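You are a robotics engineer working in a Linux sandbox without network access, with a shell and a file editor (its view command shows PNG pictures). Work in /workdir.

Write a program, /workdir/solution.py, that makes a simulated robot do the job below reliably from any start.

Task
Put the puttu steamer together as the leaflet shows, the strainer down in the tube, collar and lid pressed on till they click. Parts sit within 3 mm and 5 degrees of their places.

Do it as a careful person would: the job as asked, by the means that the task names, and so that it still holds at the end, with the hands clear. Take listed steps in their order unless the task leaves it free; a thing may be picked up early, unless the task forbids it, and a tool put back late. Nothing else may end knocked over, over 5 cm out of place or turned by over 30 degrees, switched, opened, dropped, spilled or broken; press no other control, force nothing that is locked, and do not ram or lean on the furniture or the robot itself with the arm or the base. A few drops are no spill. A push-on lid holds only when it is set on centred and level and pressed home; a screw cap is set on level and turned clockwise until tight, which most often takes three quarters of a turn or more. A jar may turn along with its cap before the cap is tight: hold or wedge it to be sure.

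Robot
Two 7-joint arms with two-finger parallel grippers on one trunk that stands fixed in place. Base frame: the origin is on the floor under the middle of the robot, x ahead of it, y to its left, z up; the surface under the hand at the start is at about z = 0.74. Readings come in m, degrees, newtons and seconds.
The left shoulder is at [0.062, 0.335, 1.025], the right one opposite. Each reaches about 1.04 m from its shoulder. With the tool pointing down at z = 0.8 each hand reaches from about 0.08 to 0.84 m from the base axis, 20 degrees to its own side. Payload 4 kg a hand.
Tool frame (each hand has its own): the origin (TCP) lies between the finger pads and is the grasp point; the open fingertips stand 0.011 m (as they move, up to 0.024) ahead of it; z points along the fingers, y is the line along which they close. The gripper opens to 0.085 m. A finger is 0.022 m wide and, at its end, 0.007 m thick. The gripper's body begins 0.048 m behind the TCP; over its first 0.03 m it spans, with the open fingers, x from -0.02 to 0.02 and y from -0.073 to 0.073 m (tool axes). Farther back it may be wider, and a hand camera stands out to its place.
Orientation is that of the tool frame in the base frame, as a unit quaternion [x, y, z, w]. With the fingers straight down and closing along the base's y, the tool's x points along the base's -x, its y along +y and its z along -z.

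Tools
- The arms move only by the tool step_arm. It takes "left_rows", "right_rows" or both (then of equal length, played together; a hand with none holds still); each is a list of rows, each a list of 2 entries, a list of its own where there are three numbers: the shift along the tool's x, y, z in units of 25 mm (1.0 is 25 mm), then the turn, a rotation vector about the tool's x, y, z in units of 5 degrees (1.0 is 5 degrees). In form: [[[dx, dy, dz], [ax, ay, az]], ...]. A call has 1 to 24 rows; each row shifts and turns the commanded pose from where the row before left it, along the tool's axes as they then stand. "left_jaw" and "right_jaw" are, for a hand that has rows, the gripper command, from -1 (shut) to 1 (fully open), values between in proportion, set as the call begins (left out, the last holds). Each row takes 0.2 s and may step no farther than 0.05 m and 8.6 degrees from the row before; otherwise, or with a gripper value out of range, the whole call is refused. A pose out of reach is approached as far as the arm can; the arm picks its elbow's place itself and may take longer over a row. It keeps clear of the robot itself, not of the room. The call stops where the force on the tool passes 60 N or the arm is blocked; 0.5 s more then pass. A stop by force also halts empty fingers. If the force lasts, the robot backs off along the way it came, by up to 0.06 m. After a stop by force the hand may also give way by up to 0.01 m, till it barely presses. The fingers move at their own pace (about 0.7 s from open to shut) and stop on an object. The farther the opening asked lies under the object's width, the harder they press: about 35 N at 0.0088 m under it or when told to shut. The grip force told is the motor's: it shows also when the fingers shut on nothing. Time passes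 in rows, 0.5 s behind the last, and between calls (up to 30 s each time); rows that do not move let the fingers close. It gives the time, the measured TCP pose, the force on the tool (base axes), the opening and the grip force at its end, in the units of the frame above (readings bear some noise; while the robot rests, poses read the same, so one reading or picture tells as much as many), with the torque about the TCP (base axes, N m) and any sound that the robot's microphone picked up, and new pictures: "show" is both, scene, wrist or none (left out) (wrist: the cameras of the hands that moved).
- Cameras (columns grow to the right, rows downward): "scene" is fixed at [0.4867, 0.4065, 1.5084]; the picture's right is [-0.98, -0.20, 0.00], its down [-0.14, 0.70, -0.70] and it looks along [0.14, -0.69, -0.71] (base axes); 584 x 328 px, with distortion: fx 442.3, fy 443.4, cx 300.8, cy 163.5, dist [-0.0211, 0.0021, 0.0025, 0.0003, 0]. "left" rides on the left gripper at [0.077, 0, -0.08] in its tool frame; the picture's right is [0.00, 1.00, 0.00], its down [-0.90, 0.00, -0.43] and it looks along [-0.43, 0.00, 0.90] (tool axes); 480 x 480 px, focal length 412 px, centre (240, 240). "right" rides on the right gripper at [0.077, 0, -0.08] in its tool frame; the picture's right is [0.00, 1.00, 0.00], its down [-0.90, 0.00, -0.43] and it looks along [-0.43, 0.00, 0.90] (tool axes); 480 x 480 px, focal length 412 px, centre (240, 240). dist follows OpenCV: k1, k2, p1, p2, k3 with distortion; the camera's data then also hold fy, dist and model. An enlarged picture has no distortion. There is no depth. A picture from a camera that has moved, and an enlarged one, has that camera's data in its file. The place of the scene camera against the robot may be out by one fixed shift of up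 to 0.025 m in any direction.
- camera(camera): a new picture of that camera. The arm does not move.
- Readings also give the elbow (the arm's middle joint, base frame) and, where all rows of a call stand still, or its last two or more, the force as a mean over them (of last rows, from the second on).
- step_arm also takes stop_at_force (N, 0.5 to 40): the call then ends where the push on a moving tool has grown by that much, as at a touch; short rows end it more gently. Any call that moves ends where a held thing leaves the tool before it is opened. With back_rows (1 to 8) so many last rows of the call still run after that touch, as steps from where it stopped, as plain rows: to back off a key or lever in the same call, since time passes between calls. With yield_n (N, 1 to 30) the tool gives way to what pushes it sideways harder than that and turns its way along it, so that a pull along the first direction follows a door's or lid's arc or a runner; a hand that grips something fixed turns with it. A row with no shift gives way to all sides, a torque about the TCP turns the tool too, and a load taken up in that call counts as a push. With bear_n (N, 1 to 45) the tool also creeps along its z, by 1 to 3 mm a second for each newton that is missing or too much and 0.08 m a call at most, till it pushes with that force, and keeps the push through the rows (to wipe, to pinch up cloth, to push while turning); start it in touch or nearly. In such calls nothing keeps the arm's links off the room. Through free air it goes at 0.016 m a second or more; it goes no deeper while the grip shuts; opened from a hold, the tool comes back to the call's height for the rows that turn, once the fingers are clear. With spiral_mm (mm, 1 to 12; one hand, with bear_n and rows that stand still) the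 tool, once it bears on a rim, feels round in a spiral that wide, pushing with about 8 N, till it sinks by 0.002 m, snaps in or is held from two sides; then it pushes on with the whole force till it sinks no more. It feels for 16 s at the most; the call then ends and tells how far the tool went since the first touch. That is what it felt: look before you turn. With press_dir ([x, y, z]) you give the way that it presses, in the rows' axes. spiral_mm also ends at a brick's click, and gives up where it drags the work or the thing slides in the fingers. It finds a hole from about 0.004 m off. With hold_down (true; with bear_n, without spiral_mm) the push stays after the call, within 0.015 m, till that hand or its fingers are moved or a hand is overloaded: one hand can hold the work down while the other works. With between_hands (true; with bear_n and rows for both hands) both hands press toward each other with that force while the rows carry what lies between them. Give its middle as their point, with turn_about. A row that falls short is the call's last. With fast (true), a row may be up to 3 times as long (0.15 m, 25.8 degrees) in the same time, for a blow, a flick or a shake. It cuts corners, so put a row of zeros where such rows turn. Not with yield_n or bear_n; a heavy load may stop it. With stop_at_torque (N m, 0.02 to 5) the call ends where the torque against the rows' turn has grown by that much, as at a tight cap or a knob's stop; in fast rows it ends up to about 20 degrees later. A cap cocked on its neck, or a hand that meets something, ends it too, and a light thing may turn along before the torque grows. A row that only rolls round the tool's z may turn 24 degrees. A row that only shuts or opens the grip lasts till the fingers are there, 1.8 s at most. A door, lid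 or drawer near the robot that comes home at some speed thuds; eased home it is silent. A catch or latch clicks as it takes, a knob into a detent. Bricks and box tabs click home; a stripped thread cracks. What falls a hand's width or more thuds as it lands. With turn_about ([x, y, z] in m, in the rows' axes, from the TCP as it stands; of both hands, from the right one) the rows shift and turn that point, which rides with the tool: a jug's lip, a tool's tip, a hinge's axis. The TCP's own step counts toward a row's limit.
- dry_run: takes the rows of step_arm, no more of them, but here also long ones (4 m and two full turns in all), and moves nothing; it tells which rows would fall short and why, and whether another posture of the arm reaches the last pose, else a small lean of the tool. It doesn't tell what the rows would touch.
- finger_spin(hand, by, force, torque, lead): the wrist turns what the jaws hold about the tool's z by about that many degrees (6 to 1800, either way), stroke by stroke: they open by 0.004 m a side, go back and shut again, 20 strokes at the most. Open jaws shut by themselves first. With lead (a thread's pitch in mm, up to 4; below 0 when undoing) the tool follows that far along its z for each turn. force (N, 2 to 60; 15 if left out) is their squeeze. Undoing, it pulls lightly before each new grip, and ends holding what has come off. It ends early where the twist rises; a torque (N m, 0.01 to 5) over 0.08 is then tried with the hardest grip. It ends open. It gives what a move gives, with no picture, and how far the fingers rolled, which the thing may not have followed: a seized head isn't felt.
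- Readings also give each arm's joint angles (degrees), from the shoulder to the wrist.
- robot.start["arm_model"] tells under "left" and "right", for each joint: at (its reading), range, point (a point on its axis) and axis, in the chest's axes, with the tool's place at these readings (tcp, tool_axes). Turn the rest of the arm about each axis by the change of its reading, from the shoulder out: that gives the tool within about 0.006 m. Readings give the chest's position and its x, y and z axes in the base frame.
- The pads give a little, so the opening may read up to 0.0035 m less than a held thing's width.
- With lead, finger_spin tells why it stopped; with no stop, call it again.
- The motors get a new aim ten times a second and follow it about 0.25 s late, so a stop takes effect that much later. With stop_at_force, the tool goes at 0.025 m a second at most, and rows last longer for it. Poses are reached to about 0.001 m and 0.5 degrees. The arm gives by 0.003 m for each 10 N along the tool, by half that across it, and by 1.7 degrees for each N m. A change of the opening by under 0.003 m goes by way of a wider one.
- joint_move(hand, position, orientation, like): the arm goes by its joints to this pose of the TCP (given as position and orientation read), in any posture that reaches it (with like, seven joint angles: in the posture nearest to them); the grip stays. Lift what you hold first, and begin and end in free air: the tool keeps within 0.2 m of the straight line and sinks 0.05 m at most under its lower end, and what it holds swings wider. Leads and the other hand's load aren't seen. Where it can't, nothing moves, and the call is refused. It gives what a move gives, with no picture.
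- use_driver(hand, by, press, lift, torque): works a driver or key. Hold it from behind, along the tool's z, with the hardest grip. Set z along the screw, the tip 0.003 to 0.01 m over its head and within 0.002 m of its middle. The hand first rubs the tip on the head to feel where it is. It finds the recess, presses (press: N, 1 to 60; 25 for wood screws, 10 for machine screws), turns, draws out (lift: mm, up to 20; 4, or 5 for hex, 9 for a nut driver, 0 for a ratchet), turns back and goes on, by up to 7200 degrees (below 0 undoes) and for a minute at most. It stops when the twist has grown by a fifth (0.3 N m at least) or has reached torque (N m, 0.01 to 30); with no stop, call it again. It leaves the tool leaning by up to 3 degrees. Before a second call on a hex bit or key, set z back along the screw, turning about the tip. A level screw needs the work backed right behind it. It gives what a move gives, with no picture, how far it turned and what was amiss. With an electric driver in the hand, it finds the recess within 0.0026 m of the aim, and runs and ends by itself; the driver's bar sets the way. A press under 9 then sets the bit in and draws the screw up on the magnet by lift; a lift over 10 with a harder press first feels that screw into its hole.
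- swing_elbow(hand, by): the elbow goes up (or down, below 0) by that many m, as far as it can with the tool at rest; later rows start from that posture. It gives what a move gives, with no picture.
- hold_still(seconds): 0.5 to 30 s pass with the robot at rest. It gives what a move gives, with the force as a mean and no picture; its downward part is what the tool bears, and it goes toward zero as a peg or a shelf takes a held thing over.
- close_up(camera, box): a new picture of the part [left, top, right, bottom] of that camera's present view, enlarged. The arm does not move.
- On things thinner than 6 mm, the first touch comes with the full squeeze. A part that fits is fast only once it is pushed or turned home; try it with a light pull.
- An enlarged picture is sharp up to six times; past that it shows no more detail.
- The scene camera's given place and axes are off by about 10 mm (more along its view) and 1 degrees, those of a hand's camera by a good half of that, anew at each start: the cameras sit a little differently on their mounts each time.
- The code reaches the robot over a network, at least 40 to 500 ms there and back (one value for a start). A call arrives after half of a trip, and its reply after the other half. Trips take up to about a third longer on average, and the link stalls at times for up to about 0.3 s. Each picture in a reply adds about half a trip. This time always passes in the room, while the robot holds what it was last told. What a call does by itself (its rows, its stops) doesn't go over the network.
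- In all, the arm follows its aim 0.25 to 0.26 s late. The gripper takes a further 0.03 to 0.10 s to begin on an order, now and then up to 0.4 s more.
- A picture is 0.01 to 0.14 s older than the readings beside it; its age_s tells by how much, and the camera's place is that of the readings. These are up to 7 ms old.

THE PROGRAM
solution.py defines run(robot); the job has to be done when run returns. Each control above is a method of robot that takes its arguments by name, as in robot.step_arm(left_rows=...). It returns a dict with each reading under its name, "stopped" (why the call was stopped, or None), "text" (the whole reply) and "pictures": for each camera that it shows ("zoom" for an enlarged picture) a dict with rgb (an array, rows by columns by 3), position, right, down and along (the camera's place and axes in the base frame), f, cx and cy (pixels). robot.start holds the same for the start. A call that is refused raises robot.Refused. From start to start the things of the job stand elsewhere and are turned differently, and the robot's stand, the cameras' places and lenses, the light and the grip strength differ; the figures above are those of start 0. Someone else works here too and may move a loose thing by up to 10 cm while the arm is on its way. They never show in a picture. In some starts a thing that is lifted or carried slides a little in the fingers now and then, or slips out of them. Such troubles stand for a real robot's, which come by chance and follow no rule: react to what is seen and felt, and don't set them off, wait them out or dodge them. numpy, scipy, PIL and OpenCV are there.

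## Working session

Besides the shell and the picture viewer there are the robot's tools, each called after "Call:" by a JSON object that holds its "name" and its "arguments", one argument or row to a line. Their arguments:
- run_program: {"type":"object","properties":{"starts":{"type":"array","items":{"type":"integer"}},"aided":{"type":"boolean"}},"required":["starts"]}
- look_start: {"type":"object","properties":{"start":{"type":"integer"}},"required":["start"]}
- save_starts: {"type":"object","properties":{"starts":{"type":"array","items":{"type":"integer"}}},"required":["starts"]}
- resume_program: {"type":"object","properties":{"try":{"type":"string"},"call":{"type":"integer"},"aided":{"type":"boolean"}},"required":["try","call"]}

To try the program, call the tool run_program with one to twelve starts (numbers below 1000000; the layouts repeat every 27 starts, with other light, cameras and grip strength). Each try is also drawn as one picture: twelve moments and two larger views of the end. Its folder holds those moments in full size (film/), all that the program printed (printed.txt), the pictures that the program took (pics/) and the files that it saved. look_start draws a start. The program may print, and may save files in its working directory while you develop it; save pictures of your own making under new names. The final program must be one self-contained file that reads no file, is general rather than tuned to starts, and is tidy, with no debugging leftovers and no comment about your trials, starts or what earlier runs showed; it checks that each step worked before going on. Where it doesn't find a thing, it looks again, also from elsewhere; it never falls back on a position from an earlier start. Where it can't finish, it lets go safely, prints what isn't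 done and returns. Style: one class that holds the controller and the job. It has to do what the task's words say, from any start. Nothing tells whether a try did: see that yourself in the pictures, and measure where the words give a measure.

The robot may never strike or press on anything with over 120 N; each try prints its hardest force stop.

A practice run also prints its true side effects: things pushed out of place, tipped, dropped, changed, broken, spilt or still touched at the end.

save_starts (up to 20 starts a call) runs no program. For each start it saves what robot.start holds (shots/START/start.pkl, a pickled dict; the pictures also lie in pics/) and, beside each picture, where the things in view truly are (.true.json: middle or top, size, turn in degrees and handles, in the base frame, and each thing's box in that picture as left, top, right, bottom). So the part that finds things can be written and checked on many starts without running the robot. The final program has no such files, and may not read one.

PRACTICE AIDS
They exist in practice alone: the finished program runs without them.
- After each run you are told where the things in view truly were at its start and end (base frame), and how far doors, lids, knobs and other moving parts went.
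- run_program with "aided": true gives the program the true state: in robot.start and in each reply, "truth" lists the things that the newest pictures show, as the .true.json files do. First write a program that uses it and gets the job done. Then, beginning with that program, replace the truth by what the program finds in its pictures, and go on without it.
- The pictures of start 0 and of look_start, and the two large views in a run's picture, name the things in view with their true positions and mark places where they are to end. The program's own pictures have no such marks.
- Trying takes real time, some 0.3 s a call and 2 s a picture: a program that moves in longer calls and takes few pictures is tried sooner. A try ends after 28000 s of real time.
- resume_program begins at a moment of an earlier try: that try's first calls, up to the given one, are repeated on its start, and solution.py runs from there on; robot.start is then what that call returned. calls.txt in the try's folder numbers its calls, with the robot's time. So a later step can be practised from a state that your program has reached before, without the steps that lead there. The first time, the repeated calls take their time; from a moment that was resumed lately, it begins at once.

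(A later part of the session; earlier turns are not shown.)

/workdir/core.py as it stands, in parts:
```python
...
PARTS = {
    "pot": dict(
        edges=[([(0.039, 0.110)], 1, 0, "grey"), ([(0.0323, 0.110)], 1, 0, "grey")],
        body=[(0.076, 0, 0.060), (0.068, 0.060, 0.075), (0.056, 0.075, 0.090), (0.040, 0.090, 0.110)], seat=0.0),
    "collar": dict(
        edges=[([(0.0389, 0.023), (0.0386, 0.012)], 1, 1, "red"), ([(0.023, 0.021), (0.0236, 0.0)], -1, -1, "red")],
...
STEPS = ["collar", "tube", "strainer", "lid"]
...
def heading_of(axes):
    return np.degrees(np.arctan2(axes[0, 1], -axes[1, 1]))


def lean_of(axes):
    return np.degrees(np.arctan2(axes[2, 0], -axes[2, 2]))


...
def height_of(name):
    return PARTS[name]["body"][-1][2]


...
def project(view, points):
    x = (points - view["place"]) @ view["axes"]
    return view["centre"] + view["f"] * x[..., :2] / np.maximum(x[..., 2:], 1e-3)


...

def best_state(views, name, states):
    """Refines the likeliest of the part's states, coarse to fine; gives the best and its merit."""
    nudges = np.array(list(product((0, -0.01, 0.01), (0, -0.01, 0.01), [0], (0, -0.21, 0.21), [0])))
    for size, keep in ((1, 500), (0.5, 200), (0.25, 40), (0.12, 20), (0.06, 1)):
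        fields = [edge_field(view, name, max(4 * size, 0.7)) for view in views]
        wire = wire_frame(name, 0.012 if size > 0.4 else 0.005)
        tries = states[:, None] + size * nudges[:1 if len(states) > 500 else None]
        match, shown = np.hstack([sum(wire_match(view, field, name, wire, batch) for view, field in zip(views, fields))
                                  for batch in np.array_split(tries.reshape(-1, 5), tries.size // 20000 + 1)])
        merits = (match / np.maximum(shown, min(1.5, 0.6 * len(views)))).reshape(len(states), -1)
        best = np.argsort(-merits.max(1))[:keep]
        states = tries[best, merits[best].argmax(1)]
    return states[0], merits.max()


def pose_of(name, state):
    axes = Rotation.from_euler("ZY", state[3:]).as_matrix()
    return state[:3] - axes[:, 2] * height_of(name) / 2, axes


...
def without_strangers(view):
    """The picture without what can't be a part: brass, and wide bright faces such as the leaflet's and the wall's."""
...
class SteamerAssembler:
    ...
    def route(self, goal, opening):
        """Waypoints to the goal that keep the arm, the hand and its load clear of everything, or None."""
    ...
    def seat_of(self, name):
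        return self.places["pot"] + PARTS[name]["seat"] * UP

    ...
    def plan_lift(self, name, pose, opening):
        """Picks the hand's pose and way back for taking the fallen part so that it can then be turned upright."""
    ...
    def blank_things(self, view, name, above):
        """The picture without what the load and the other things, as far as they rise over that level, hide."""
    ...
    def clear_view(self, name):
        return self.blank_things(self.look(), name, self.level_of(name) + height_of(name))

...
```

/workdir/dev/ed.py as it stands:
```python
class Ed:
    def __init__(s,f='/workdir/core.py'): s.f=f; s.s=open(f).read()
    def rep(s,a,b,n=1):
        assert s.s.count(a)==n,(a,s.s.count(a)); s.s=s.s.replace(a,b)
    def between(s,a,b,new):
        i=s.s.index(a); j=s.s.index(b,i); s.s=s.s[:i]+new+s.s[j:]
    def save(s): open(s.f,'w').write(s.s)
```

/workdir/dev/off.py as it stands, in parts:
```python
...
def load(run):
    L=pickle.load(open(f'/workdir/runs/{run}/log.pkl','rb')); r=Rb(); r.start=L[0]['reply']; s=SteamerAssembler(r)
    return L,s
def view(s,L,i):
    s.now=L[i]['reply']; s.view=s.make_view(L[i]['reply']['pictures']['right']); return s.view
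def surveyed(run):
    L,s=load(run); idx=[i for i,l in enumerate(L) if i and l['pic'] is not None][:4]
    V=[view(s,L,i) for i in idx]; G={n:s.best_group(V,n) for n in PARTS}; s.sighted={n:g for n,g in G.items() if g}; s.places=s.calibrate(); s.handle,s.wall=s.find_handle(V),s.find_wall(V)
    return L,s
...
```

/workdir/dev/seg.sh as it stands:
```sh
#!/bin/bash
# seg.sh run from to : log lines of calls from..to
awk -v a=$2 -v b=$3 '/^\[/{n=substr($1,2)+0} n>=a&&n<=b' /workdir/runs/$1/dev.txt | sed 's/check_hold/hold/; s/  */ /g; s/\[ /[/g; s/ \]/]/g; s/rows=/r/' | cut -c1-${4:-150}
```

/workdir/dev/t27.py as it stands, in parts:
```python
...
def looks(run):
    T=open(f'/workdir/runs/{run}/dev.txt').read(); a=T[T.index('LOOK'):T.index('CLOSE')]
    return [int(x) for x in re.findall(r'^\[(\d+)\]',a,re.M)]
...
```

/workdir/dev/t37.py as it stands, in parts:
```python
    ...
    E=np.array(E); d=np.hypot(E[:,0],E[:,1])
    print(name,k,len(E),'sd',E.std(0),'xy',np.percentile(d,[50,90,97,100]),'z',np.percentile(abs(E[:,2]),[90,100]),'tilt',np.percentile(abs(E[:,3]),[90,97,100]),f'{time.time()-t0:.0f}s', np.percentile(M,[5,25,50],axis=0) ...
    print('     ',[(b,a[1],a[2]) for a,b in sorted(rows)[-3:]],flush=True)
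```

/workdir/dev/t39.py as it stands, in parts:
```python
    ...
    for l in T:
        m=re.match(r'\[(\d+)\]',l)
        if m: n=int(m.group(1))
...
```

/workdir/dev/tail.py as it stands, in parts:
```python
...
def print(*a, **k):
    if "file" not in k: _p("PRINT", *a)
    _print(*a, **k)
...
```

View /workdir/runs/027_start108/film.png

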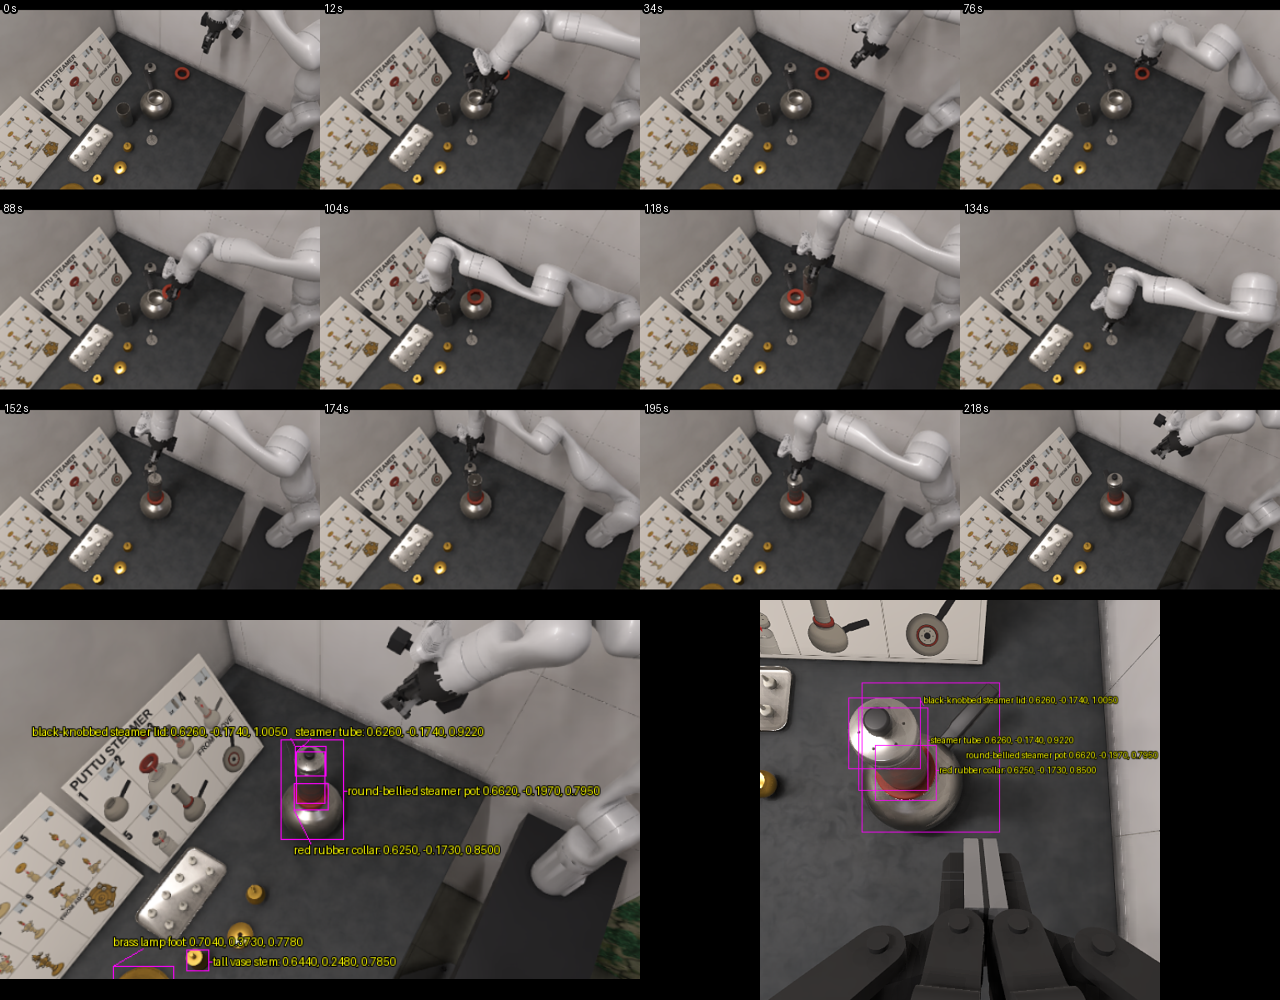

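```bash
cd /workdir; ls runs/027_start108 runs/027_start108/pics | tr '\n' ' '; echo; cat runs/027_start108/calls.txt | cut -c1-160 | tail -32
```

```text
runs/027_start108: calls.txt film film.png pics printed.txt solution.py  runs/027_start108/pics: 000_left.json 000_left.png 000_right.json 000_right.png 000_scene.json 000_scene.png 005_right.json 005_right.png 006_right.json 006_right.png 008_right.json 008_right.png 009_right.json 009_right.png 011_right.json 011_right.png 013_right.json 013_right.png 014_right.json 014_right.png 016_right.json 016_right.png 017_right.json 017_right.png 018_right.json 018_right.png 020_right.json 020_right.png 021_right.json 021_right.png 024_right.json 024_right.png 025_right.json 025_right.png 027_right.json 027_right.png 028_right.json 028_right.png 029_right.json 029_right.png 032_right.json 032_right.png 033_right.json 033_right.png 035_right.json 035_right.png 036_right.json 036_right.png 039_right.json 039_right.png 040_right.json 040_right.png 042_right.json 042_right.png 043_right.json 043_right.png 044_right.json 044_right.png 047_right.json 047_right.png 048_right.json 048_right.png 050_right.json 050_right.png 051_right.json 051_right.png 053_right.json 053_right.png 055_right.json 055_right.png 056_right.json 056_right.png 057_right.json 057_right.png 062_right.json 062_right.png 064_right.json 064_right.png 065_right.json 065_right.png 067_right.json 067_right.png 068_right.json 068_right.png 070_right.json 070_right.png 072_right.json 072_right.png 073_right.json 073_right.png 074_right.json 074_right.png 075_right.json 075_right.png 077_right.json 077_right.png 079_right.json 079_right.png 080_right.json 080_right.png 086_right.json 086_right.png 
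34 128.4 s step_arm
35 134.2 s step_arm
36 136.1 s step_arm
37 139.0 s step_arm
38 141.2 s step_arm
39 143.2 s step_arm
40 147.4 s step_arm
41 149.7 s step_arm
42 151.5 s step_arm
43 157.2 s step_arm
44 162.9 s step_arm
45 163.8 s step_arm
46 165.8 s step_arm
47 167.8 s step_arm
48 174.1 s step_arm
49 176.2 s step_arm
50 179.6 s step_arm
51 182.0 s step_arm
52 184.0 s step_arm
53 188.4 s step_arm
54 190.9 s step_arm
55 192.7 s step_arm
56 195.2 s step_arm
57 198.5 s step_arm
58 200.2 s step_arm
59 201.9 s step_arm
60 204.3 s step_arm
61 206.8 s step_arm
62 209.9 s step_arm
63 213.1 s step_arm
64 214.4 s step_arm
65 217.7 s step_arm
```

```bash
cd /workdir; python3 - <<'E'
from PIL import Image
d='runs/027_start108/pics/'
ims=[Image.open(d+f'{n:03d}_right.png').resize((320,320)) for n in (57,62,64,65)]
o=Image.new('RGB',(1280,320))
for i,m in enumerate(ims): o.paste(m,(320*i,0))
o.save('dev/m.png')
E
./dev/seg.sh 026_start65 30 75 170 | head -70
```

```text
[30] t=118.5 r6 p=[404.4 -3.6 941.7] F=[-0.2 0.1 -1.6] w=56.9 
 hold [-24.7 0.7 148.9] foot [406. -3.8 789.4] tilt 0.0 | err [-0.1 -0.8 -0.1] tt 0 m [97 93] sh [41 49] 
 route [404 -4 1073] [448 -102 1073] [492 -200 1073] [492 -200 1073] 
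[31] t=121.8 r13 p=[492.3 -198. 1076.2] F=[-0.1 0. -0.3] w=56.6 
 travel q=[54. 15. 49. 89. -13. 71. 14.] elbow y -0.2463 
 hold [-25.2 0.7 155.6] foot [495.3 -198.8 917.4] tilt 0.5 | err [-0.2 -0.3 0.9] tt 0 m [96 71] sh [62 67] 
 locate collar off 0.5 foot [556.8 -178.2 838.] tilt 0.0 | err [-0.2 -0.2 0.] tt 0 
[32] t=124.1 r6 p=[556.7 -178.4 1035.1] F=[0.9 -0.1 -1.8] w=56.6 
 hold [-25.1 0.6 155.6] foot [557.9 -176.8 876.3] tilt 0.5 | err [0.3 -0.3 -0.2] tt 1 m [97 80] sh [62 67] 
[33] t=125.6 r4 p=[554.9 -179. 1024.7] F=[0.4 0.7 -1.8] w=56.6 
 hold [-25.2 0.7 155.7] foot [556.9 -178.8 866.] tilt 0.0 | err [-0.2 -0.8 0.5] tt 0 m [97 80] sh [62 67] 
[34] t=128.2 r12 saf=3 p=[554.9 -179.6 1003.4] F=[0.1 0.4 -0.7] w=56.6 STOP touch 9 
 hold [-25.5 0.7 156.] foot [557. -179.4 844.1] tilt 0.0 | err [0. -0.4 -0.4] tt 0 m [97 75] sh [62 67] 
 lower_in tube short -0.4 
[35] t=129.7 r3 jaw=0.62 p=[554.9 -179.6 1003.4] F=[-0.6 0.6 -0.8] w=69.6 
[36] t=131.3 r5 p=[554.2 -179.4 1048.6] F=[0.8 0. -0.3] w=69.6 
 inspect tube d=[-0.3 0.3 0.1] tilt 0.2 foot [556.6 -179. 844.6] tilt 0.0 | err [-0.4 -1. 0.1] tt 0 clicks 0 m [39 46] sh [100 100] 
 plan strainer heading 0 lean 10 slant 0 set 18 (1.4s)
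 route [554 -180 1048] [567 -102 1048] [580 -25 1048] [580 -25 959] 
[37] t=136.0 r10 jaw=0.06 p=[580.2 -24.5 959.6] F=[-0.6 0.5 -0.1] w=45.6 
 travel q=[56. 43. 46. 70. -28. 69. -12.] elbow y -0.0924 
 locate strainer off 0.5 foot [583.6 -24.8 740.] tilt 0.0 | err [-0.4 -0.8 0.] tt 0 
[38] t=137.8 r4 p=[581. -23.8 899.6] F=[-0.3 0.1 -0.1] w=45.6 
 locate strainer off 0.1 foot [583.6 -24.8 740.] tilt 0.0 | err [-0.4 -0.8 -0.] tt 0 
[39] t=140.6 r9 saf=4 p=[581.8 -25.1 875.4] F=[-0.2 -0.7 -1.] w=45.6 
 locate strainer off 0.1 foot [583.6 -24.8 740.] tilt 0.0 | err [-0.4 -0.8 -0.] tt 0 
[40] t=142.7 r3 jaw=-1.0 p=[581.8 -25.2 875.2] F=[0.3 -0.3 0.1] w=14.0 
[41] t=144.4 r6 p=[580.6 -25.1 925.4] F=[-0.2 0.5 -0.5] w=14.0 
 hold [-21.2 -0.9 132.6] foot [582.4 -24.9 790.] tilt 0.1 | err [-0.7 -0. 0.] tt 0 m [93 47] sh [100 50] 
 route [580 -26 1059] [537 -112 1194] [493 -199 1194] [493 -199 1194] 
[42] t=148.3 r15 p=[494.7 -199.7 1191.1] F=[0.6 -0.6 0.] w=0.1 STOP stopped in row 15 (right hand): the held thing left the tool; the commanded pose is now the measured o
PRINT the strainer slipped out of the fingers
 route [495 -200 1190] [524 -190 1190] [554 -180 1190] [554 -180 1060] 
[43] t=151.2 r9 jaw=0.06 p=[554.3 -182.2 1059.9] F=[-1. 0.5 -0.2] w=45.2 
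 travel q=[46. 25. 47. 80. -22. 74. 18.] elbow y -0.2022 
 locate tube off 0.4 foot [556.8 -178.7 844.5] tilt 0.0 | err [-0.2 -0.7 -0.] tt 0 
 inspect strainer None clicks 0 m [14 0] sh [100 100] 
 route [554 -183 1100] [527 -216 1100] [500 -250 1100] [500 -250 1100] 
[44] t=153.7 r7 p=[500.2 -249.1 1101.9] F=[0.8 0.7 -0.1] w=45.2 
[45] t=155.2 joint_move position=[0.5, -0.25, 1.1] p=[499.7 -250.2 1099.7] F=[1.2 -0.7 -0.3] w=45.2 
 route [500 -251 1100] [500 -265 1100] [500 -280 1100] [500 -280 1100] 
 route [500 -251 1100] [500 -265 1100] [500 -280 1100] [500 -280 1100] 
[46] t=157.0 r6 jaw=1.0 p=[499.3 -278.8 1101.5] F=[0.3 -0.9 0.3] w=85.5 
 travel q=[45. 8. 43. 92. -5. 68. -1.] elbow y -0.2935 
 route [499 -279 1100] [529 -180 1100] [560 -80 1100] [560 -80 1100] 
 route [499 -279 1100] [529 -180 1100] [560 -80 1100] [560 -80 1100] 
[47] t=160.1 r12 jaw=1.0 p=[563.5 -80.7 1100.8] F=[0.2 -0.4 0.3] w=85.5 
 travel q=[37. 17. 26. 84. -28. 60. 46.] elbow y -0.2576 
 route [563 -81 1100] [602 -190 1100] [640 -300 1100] [640 -300 1080] 
 route [563 -81 1100] [602 -190 1100] [640 -300 1100] [640 -300 1080] 
[48] t=164.1 r16 jaw=1.0 p=[638. -299.8 1082.4] F=[0.3 -0.8 -0.2] w=85.5 
 travel q=[48. 33. 59. 74. -10. 66. -41.] elbow y -0.1578 
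 route [638 -300 1081] [544 -225 1081] [450 -150 1081] [450 -150 1080] 
 route [638 -300 1081] [544 -225 1081] [450 -150 1081] [450 -150 1080] 
[49] t=167.2 r12 jaw=1.0 p=[450.9 -149.2 1081.] F=[0. 0.2 -0.5] w=85.5 
 travel q=[70. 26. 67. 80. -19. 89. -85.] elbow y -0.1494 
 route [451 -149 1100] [435 -240 1100] [420 -330 1100] [420 -330 1100] 
 route [451 -149 1100] [435 -240 1100] [420 -330 1100] [420 -330 1100] 
[50] t=170.4 r12 jaw=1.0 p=[419.9 -329.3 1099.] F=[0.6 -0.6 -0.3] w=85.5 
 travel q=[66. -1. 64. 98. 4. 75. -23.] elbow y -0.3334 
 route [420 -330 1100] [430 -175 1100] [440 -20 1100] [440 -20 1100] 
 route [420 -330 1100] [430 -175 1100] [440 -20 1100] [440 -20 1100] 
[51] t=173.5 r12 jaw=1.0 p=[438.7 -19.6 1103.8] F=[-0.3 0.1 0.1] w=85.5 
 travel q=[76. 16. 46. 83. -9. 71. -11.] elbow y -0.2138 
 route [438 -20 1103] [549 30 1103] [660 80 1103] [660 80 1060] 
 route [438 -20 1103] [549 30 1103] [660 80 1103] [660 80 1060] 
[52] t=176.8 r13 jaw=1.0 p=[660.3 79.8 1059.8] F=[0.4 0.8 -0.2] w=85.5 
 travel q=[54. 38. 37. 66. -29. 48. 13.] elbow y -0.1247 
 route [660 80 1100] [670 -30 1100] [680 -140 1100] [680 -140 1100] 
 route [660 80 1100] [670 -30 1100] [680 -140 1100] [680 -140 1100] 
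```

View /workdir/dev/m.png

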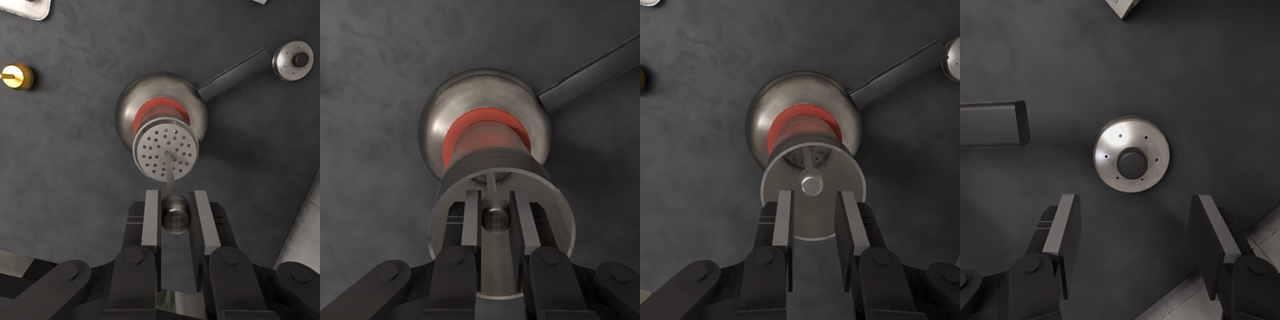

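```bash
cd /workdir/dev; cat off.py; cat > t40.py <<'E'
from off import *
import pickle
from PIL import Image, ImageDraw
L=pickle.load(open('/workdir/runs/026_start65/log.pkl','rb'))
o=Image.new('RGB',(1500,600))
for i,n in enumerate(range(46,55)):
    p=L[n]['pic']; im=Image.fromarray(p['rgb']); d=ImageDraw.Draw(im)
    ax=np.column_stack([p[k] for k in ('right','down','along')])
    v=dict(place=np.array(p['position']),axes=ax,centre=np.array([p['cx'],p['cy']]),f=p['f'])
    u=project(v,np.array([.204,-.321,.756])); d.ellipse([u[0]-12,u[1]-12,u[0]+12,u[1]+12],outline='red')
    for x,c in((.15,'cyan'),(.25,'yellow')):
        pts=project(v,np.array([[x,y,.74] for y in np.arange(-.55,.3,.02)]))
        for q in pts: d.ellipse([q[0]-1.5,q[1]-1.5,q[0]+1.5,q[1]+1.5],fill=c)
    o.paste(im.resize((300,300)),(300*(i%5),300*(i//5)))
o.save('m.png')
E
OMP_NUM_THREADS=1 python3 t40.py
```

```text
import sys,pickle,importlib.util,numpy as np,cv2
from PIL import Image
sys.path.insert(0,'/workdir')
import core
from core import *
np.set_printoptions(precision=2,suppress=True,linewidth=170)
class Rb: pass
def load(run):
    L=pickle.load(open(f'/workdir/runs/{run}/log.pkl','rb')); r=Rb(); r.start=L[0]['reply']; s=SteamerAssembler(r)
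    return L,s
def view(s,L,i):
    s.now=L[i]['reply']; s.view=s.make_view(L[i]['reply']['pictures']['right']); return s.view
def surveyed(run):
    L,s=load(run); idx=[i for i,l in enumerate(L) if i and l['pic'] is not None][:4]
    V=[view(s,L,i) for i in idx]; G={n:s.best_group(V,n) for n in PARTS}; s.sighted={n:g for n,g in G.items() if g}; s.places=s.calibrate(); s.handle,s.wall=s.find_handle(V),s.find_wall(V)
    return L,s
def draw(v,fits=(),k=2,gamma=0.75):
    im=(255*(v['rgb']/255).clip(0,1)**gamma).astype(np.uint8); im[v['free']==0]//=np.array([1,1,2],np.uint8)
    im=cv2.resize(im,None,fx=k,fy=k,interpolation=cv2.INTER_CUBIC)
    for name,pose in fits:
        for e in PARTS[name]['edges']:
            for u in outline(v,e,pose)[1]: cv2.circle(im,tuple(((u+.5)*k).astype(int).tolist()),1,(0,255,0),-1)
    return im
def save(ims,cols=4):
    ims=list(ims)
    while len(ims)%cols and len(ims)>cols: ims.append(ims[0]*0)
    Image.fromarray(np.vstack([np.hstack(ims[i:i+cols]) for i in range(0,len(ims),cols)])).save('/workdir/dev/v.png')
```

View /workdir/dev/m.png

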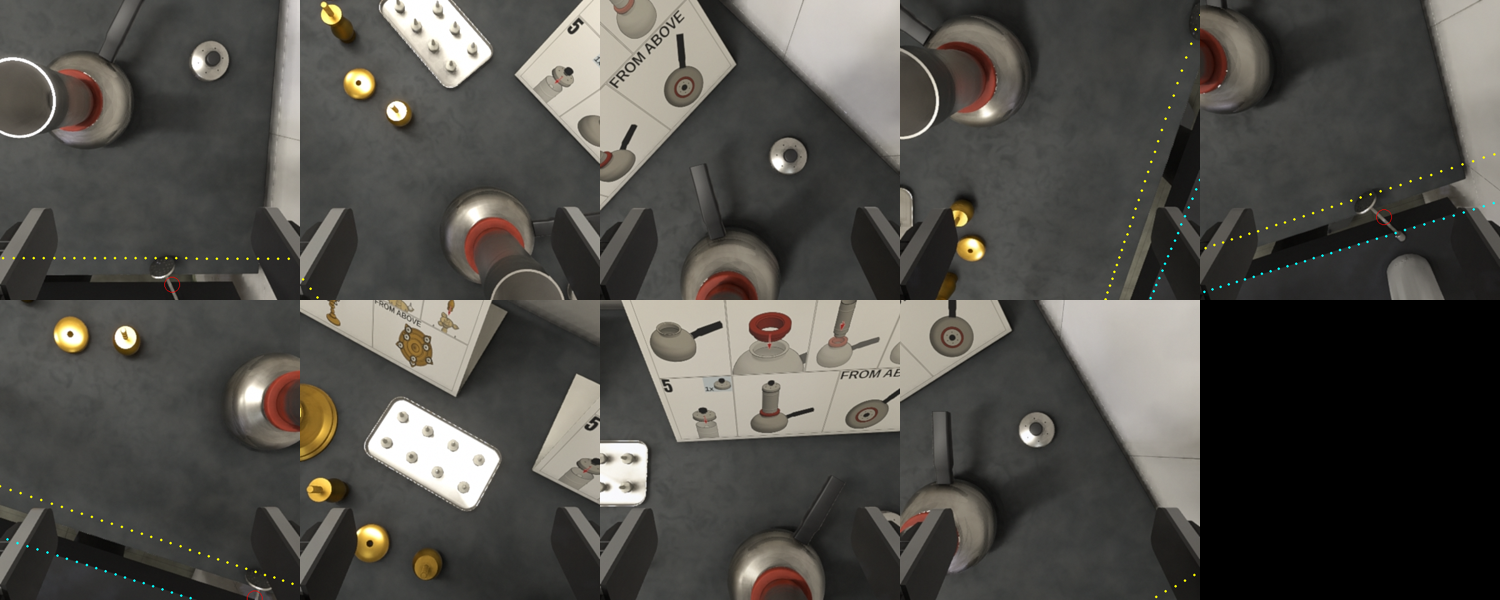

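```bash
cd /workdir/dev; cat > t41.py <<'E'
from off import *
import glob,re,sys,time
runs=sorted(d.split('/')[-1] for a in sys.argv[2:] for d in glob.glob(f'/workdir/runs/{a}*'))
X0=float(sys.argv[1])
for run in runs:
    try: T=open(f'/workdir/runs/{run}/dev.txt').read().split('\n')
    except FileNotFoundError: continue
    n=0; S=[]; last=0
    for l in T:
        m=re.match(r'\[(\d+)\]',l)
        if m:
            n=int(m.group(1))
            if 'joint_move' in l: last=n
        w=l.split()
        if w[:1]==['best_state'] and int(w[2])>1 and int(w[3])>2000: S.append((w[1],last,n,l))
    if not S: continue
    L,s=surveyed(run)
    for name,a,b,l in S[:2]:
        tr=L[b]['truth']; s.done=STEPS[:STEPS.index(name)]
        for k in s.done: s.places[k]=np.r_[tr[k]['centre'][:2],s.seat_of(k)[2]]
        keep=s.places.pop(name,None)
        V=[]
        for i in range(a+1,b+1):
            if L[i]['pic'] is None: continue
            view(s,L,i); V.append(s.blank_things(s.clear_view(name),name,s.counter))
        places=np.array(list(product(np.arange(X0,.84,.01),np.arange(s.wall,.25,.01))))
        states=[(x,y,s.counter+h,yaw,np.radians(t)) for t,h in [(0,height_of(name)/2)]+PARTS[name]['rests'] for yaw in np.radians(range(0,360 if t%180 else 1,12)) for x,y in places]
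        t0=time.time(); st,me=best_state([without_strangers(v) for v in V],name,np.array(states))
        print(run,name,len(V),(st[:3]*1000).round(),np.degrees(st[3:]).round(),f'{me:.2f}','| true',tr[name]['centre'],tr[name]['tilt'],'| was',l.split()[-1],f'{time.time()-t0:.0f}s',flush=True)
        if keep is not None: s.places[name]=keep
E
(OMP_NUM_THREADS=1 timeout 550 python3 t41.py 0.18 026 022 023 > a.txt 2>&1 &  OMP_NUM_THREADS=1 timeout 550 python3 t41.py 0.18 019 020 021 024 025 > b.txt 2>&1; wait); cat a.txt b.txt
```

```text
022_start34 strainer 9 [538. -47. 756.] [50. 99.] 0.54 | true [0.538, -0.047, 0.756] 99 | was 0.54 13s
022_start34 strainer 9 [408. -37. 756.] [277.  99.] 0.54 | true [0.408, -0.036, 0.756] 99 | was 0.55 12s
022_start38 lid 9 [586.  57. 760.] [ 16. 133.] 0.21 | true [0.529, 0.04, 0.02] 133 | was 0.22 10s
022_start38 lid 9 [585.  55. 760.] [  8. 133.] 0.21 | true [0.529, 0.04, 0.02] 133 | was 0.22 13s
026_start64 strainer 9 [389. -21. 756.] [94. 99.] 0.47 | true [0.39, -0.02, 0.756] 99 | was 0.49 12s
026_start65 strainer 9 [ 202. -321.  756.] [201.  99.] 0.57 | true [0.204, -0.321, 0.756] 99 | was 0.23 13s
026_start65 strainer 9 [ 202. -320.  756.] [201.  99.] 0.53 | true [0.204, -0.321, 0.756] 99 | was 0.22 12s
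019_start1 strainer 9 [608.  30. 756.] [55. 99.] 0.54 | true [0.608, 0.03, 0.756] 99 | was 0.55 13s
019_start1 strainer 9 [402. -43. 756.] [90. 99.] 0.57 | true [0.402, -0.044, 0.756] 99 | was 0.58 11s
019_start2 tube 9 [ 659. -151.  769.] [335.  90.] 0.31 | true [0.658, -0.151, 0.769] 90 | was 0.33 21s
019_start2 tube 9 [ 659. -151.  769.] [335.  90.] 0.32 | true [0.658, -0.151, 0.769] 90 | was 0.35 22s
019_start3 collar 9 [650. 182. 779.] [196.  90.] 0.10 | true [-0.175, -0.229, 0.012] 180 | was 0.18 18s
019_start3 collar 9 [649. 182. 779.] [199.  90.] 0.09 | true [-0.175, -0.229, 0.012] 180 | was 0.18 16s
019_start4 lid 9 [ 686. -362.  760.] [142. 133.] 0.52 | true [0.685, -0.362, 0.76] 133 | was 0.53 10s
021_start21 tube 9 [ 332. -205.  769.] [221.  90.] 0.42 | true [0.332, -0.206, 0.769] 90 | was 0.42 14s
021_start21 tube 9 [ 406. -147.  769.] [16. 90.] 0.40 | true [0.406, -0.147, 0.769] 90 | was 0.40 14s
021_start24 tube 9 [713.  65. 769.] [85. 90.] 0.30 | true [0.713, 0.061, 0.777] 93 | was 0.31 12s
021_start24 tube 9 [779.  51. 769.] [-5. 90.] 0.30 | true [0.713, 0.061, 0.777] 93 | was 0.30 13s
021_start25 tube 9 [589.  17. 769.] [ 5. 90.] 0.36 | true [0.589, 0.016, 0.769] 90 | was 0.37 13s
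021_start25 tube 9 [ 391. -233.  769.] [74. 90.] 0.42 | true [0.39, -0.234, 0.768] 90 | was 0.44 16s
021_start26 tube 9 [553.  18. 769.] [177.  90.] 0.36 | true [0.554, 0.019, 0.769] 90 | was 0.36 14s
021_start26 tube 9 [553.  18. 769.] [177.  90.] 0.36 | true [0.554, 0.019, 0.769] 90 | was 0.36 14s
```

```bash
cd /workdir/dev; python3 - <<'E'
from ed import Ed
e=Ed(); e.rep("np.arange(0.28, 0.84, 0.01)","np.arange(0.18, 0.84, 0.01)"); e.save()
E
cat > t42.py <<'E'
from off import *
L,s=surveyed('026_start65')
s.done=['collar','tube']
for k in s.done: s.places[k]=s.seat_of(k)
s.places.pop('strainer')
view(s,L,54)
for x,y,yaw in [(.202,-.321,201),(.22,-.2,180),(.25,-.3,90),(.25,-.1,0),(.24,0.,140),(.26,-.42,30)]:
    st=np.array([x,y,.756,np.radians(yaw),np.radians(99)])
    try:
        g,b=s.plan_lift('strainer',pose_of('strainer',st),0.0294)
        print(x,y,yaw,g[0],round(heading_of(g[1])),round(lean_of(g[1])),b, s.route((g[0]+.085*b,g[1]),.085) is not None)
    except Setback as e: print(x,y,yaw,e)
E
OMP_NUM_THREADS=1 timeout 500 python3 t42.py; cd ..; awk 'length>120{print FILENAME":"NR": "length}' core.py | wc -l; awk 'length>120{print NR": "$0}' core.py; python3 -m pyflakes core.py 2>&1 | head
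```

```text
0.202 -0.321 201 [ 0.24 -0.31  0.78] 21 -30 [0. 0. 1.] True
0.22 -0.2 180 [ 0.26 -0.2   0.78] 0 -20 [0. 0. 1.] True
0.25 -0.3 90 [ 0.25 -0.29  0.77] -90 60 [0. 0. 1.] True
0.25 -0.1 0 [ 0.26 -0.1   0.77] 0 -40 [0. 0. 1.] True
0.24 0.0 140 [0.23 0.01 0.77] 140 -45 [0. 0. 1.] True
0.26 -0.42 30 [ 0.27 -0.41  0.77] 30 -45 [0. 0. 1.] True
41
123:     profile = [(radius, z) for radius, bottom, top in PARTS[name]["body"] for z in np.r_[np.arange(bottom, top, 0.03), top]]
136:     things = things[(top > low[2]) & (x + radius > low[0]) & (x - radius < high[0]) & (y + radius > low[1]) & (y - radius < high[1])]
208:         blank_out(view, circles([(radius + 0.003, bottom), (radius + 0.003, top)], 24).reshape(-1, 3) @ pose[1].T + pose[0])
300:     cosine, sine, cover = (cv2.filter2D(field, -1, kernel.astype(np.float32), borderType=cv2.BORDER_CONSTANT) for field, kernel in
301:                            [((gx ** 2 - gy ** 2) * weight, doubled.real), (2 * gx * gy * weight, doubled.imag), (free, ring)])
350:     """For each state (middle, yaw, tilt) of the part, the share of its wire frame that lies on edges, and that is in view."""
353:     axis = (np.column_stack([np.sin(tilt) * np.cos(yaw), np.sin(tilt) * np.sin(yaw), np.cos(tilt)]) @ view["axes"]).astype(np.float32)
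364:     to_widest = (wire[:, 2].clip(bottom - height_of(name) / 2, top - height_of(name) / 2) - wire[:, 2]) / (sight_z + 1e-9)
400:     bright = cv2.morphologyEx(stands_out(view), cv2.MORPH_CLOSE, np.ones((15, 15))) * cv2.dilate(view["free"], np.ones((9, 9)))
500:         """Follows the poses as the arm would; gives the least angle left to a joint that nears its limit, 0 if it fails."""
510:                 angles = angles + np.degrees(jacobian.T @ np.linalg.solve(jacobian @ jacobian.T + 1e-4 * np.eye(6), error))
513:             room = min(pivots[3, 1] - self.wall - 0.095, pivots[5, 1] - self.wall - 0.075, np.hypot(*pivots[5, :2]) - 0.16)
520:         return spare if room > 0 and distances(np.vstack(forearms), self.obstacles(without=self.held)).min() > 0.07 else 0
555:             if (all(self.clearance(pose, balls, things) > min([gap] + [least for end, least in ends if np.linalg.norm(pose[0] - end) < 0.13])
579:             for goal in [(MIDDLE, hand_axes(heading, 15)) for heading in (0, 40, -40)] + [(np.r_[position[:2], MIDDLE[2]], axes)]:
614:             if best[0] < 15 and all(self.clearance(pose, hand_balls(FULL_OPENING)[:6], self.obstacles()) > 0.005 for pose in way):
628:         """Of the grasps (merit, hand's pose, way back), the pose and way back that leave most room for hand and part."""
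637:                     options.append((merit + 1500 * min(gap, 0.02) + 500 * min(load_gaps + [0.01]), [way[0], grasp], (grasp, back)))
644:         """Picks the hand's axes and way back for taking the part, and its heading for setting it in with the same lean."""
648:                 grasp_pose(name, place, axes) for place in (self.stand_off(name, axes), self.mouth_of(name), self.seat_of(name))])
667:                 merit = 25 * (tilt_left < PARTS[name]["settles"]) - 0.3 * tilt_left - 100 * skew ** 2 - 0.04 * abs(heading)
674:         """The hand's pose that has the held part on a free spot: upright enough, or else lying and handy to take again."""
677:         spots = np.array(list(product(np.arange(0.40, 0.61, 0.05), np.arange(self.wall + 0.14, 0.08, 0.05), [self.counter + 0.02])))
726:         seen = [sightings(view, name, self.level_of(name), view["place"] + 0.4 * view["axes"][:, 2], 0.32) for view in views]
727:         groups = [[next(iter(near)) for near in ([f for f in fits if np.linalg.norm(f["pose"][0] - seed["pose"][0]) < 0.025]
732:         """Finds the camera's mounting error and the counter's height with which all sightings agree; returns the places."""
743:                     distance, change, points = misfit(view, found["traced"], (np.r_[x[7 + 2 * i:9 + 2 * i], x[6]], LEVEL))
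759:         spine = self.places["pot"] + way * np.linspace(0.085, 0.172, 24)[:, None] + np.outer(np.linspace(0.072, 0.092, 24), UP)
784:             self.call("step_arm", left_rows=rows_along(straight_path(left, [(np.array([0.48, 0.36, 1.08]), left[1])], 0.04)))
832:         """Updates the part's place from the present picture; returns how far it was off, or infinity if it is not seen."""
850:         lowest = max(foot[2] + height_of(other) for other, foot in self.places.items() if other != self.held) + hanging + 0.06
875:         states = [(x, y, self.counter + height, yaw, np.radians(tilt)) for tilt, height in [(0, height_of(name) / 2)] + PARTS[name]["rests"]
898:         heights = np.where(cv2.dilate(inward, np.ones((9, 9))) > 3, np.minimum(heights, 0.015 * inward.clip(max=3)), heights)
899:         return [(xs[i], ys[j], 0.001, self.counter, self.counter + heights[i, j] - 0.004) for i, j in np.argwhere(heights)]
904:         views = [self.blank_things(view, name, self.counter) for view in max(self.look_around(name), key=len, default=[])]
980:             if off < 0.008 and abs((goal[0] - self.hand()[0]) @ axes[:, 1]) + 0.2 * np.linalg.norm(goal[0] - self.hand()[0]) > 0.002:
1010:             self.clutter = clutter + [(x, y, 0, self.counter, z) for x, y, z, _ in part_balls(name, pose_of(name, state))]
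1019:         touched = self.move(*[(grasp[0] + off + out * back, grasp[1]) for out in (0.06, 0)], step=0.005, stop_at_force=3)
1083:         """Brings the held part onto its seat; where it catches on the rim, it tries again, later a little to the side."""
1102:         """Stands what the hand holds on the counter; what it can't turn upright it lays down handier for the next go."""
1142:         """Tries the part with a light pull: if it is fast, what carries it comes along, or it clicks when it is set back."""
python3.13: No module named pyflakes
```

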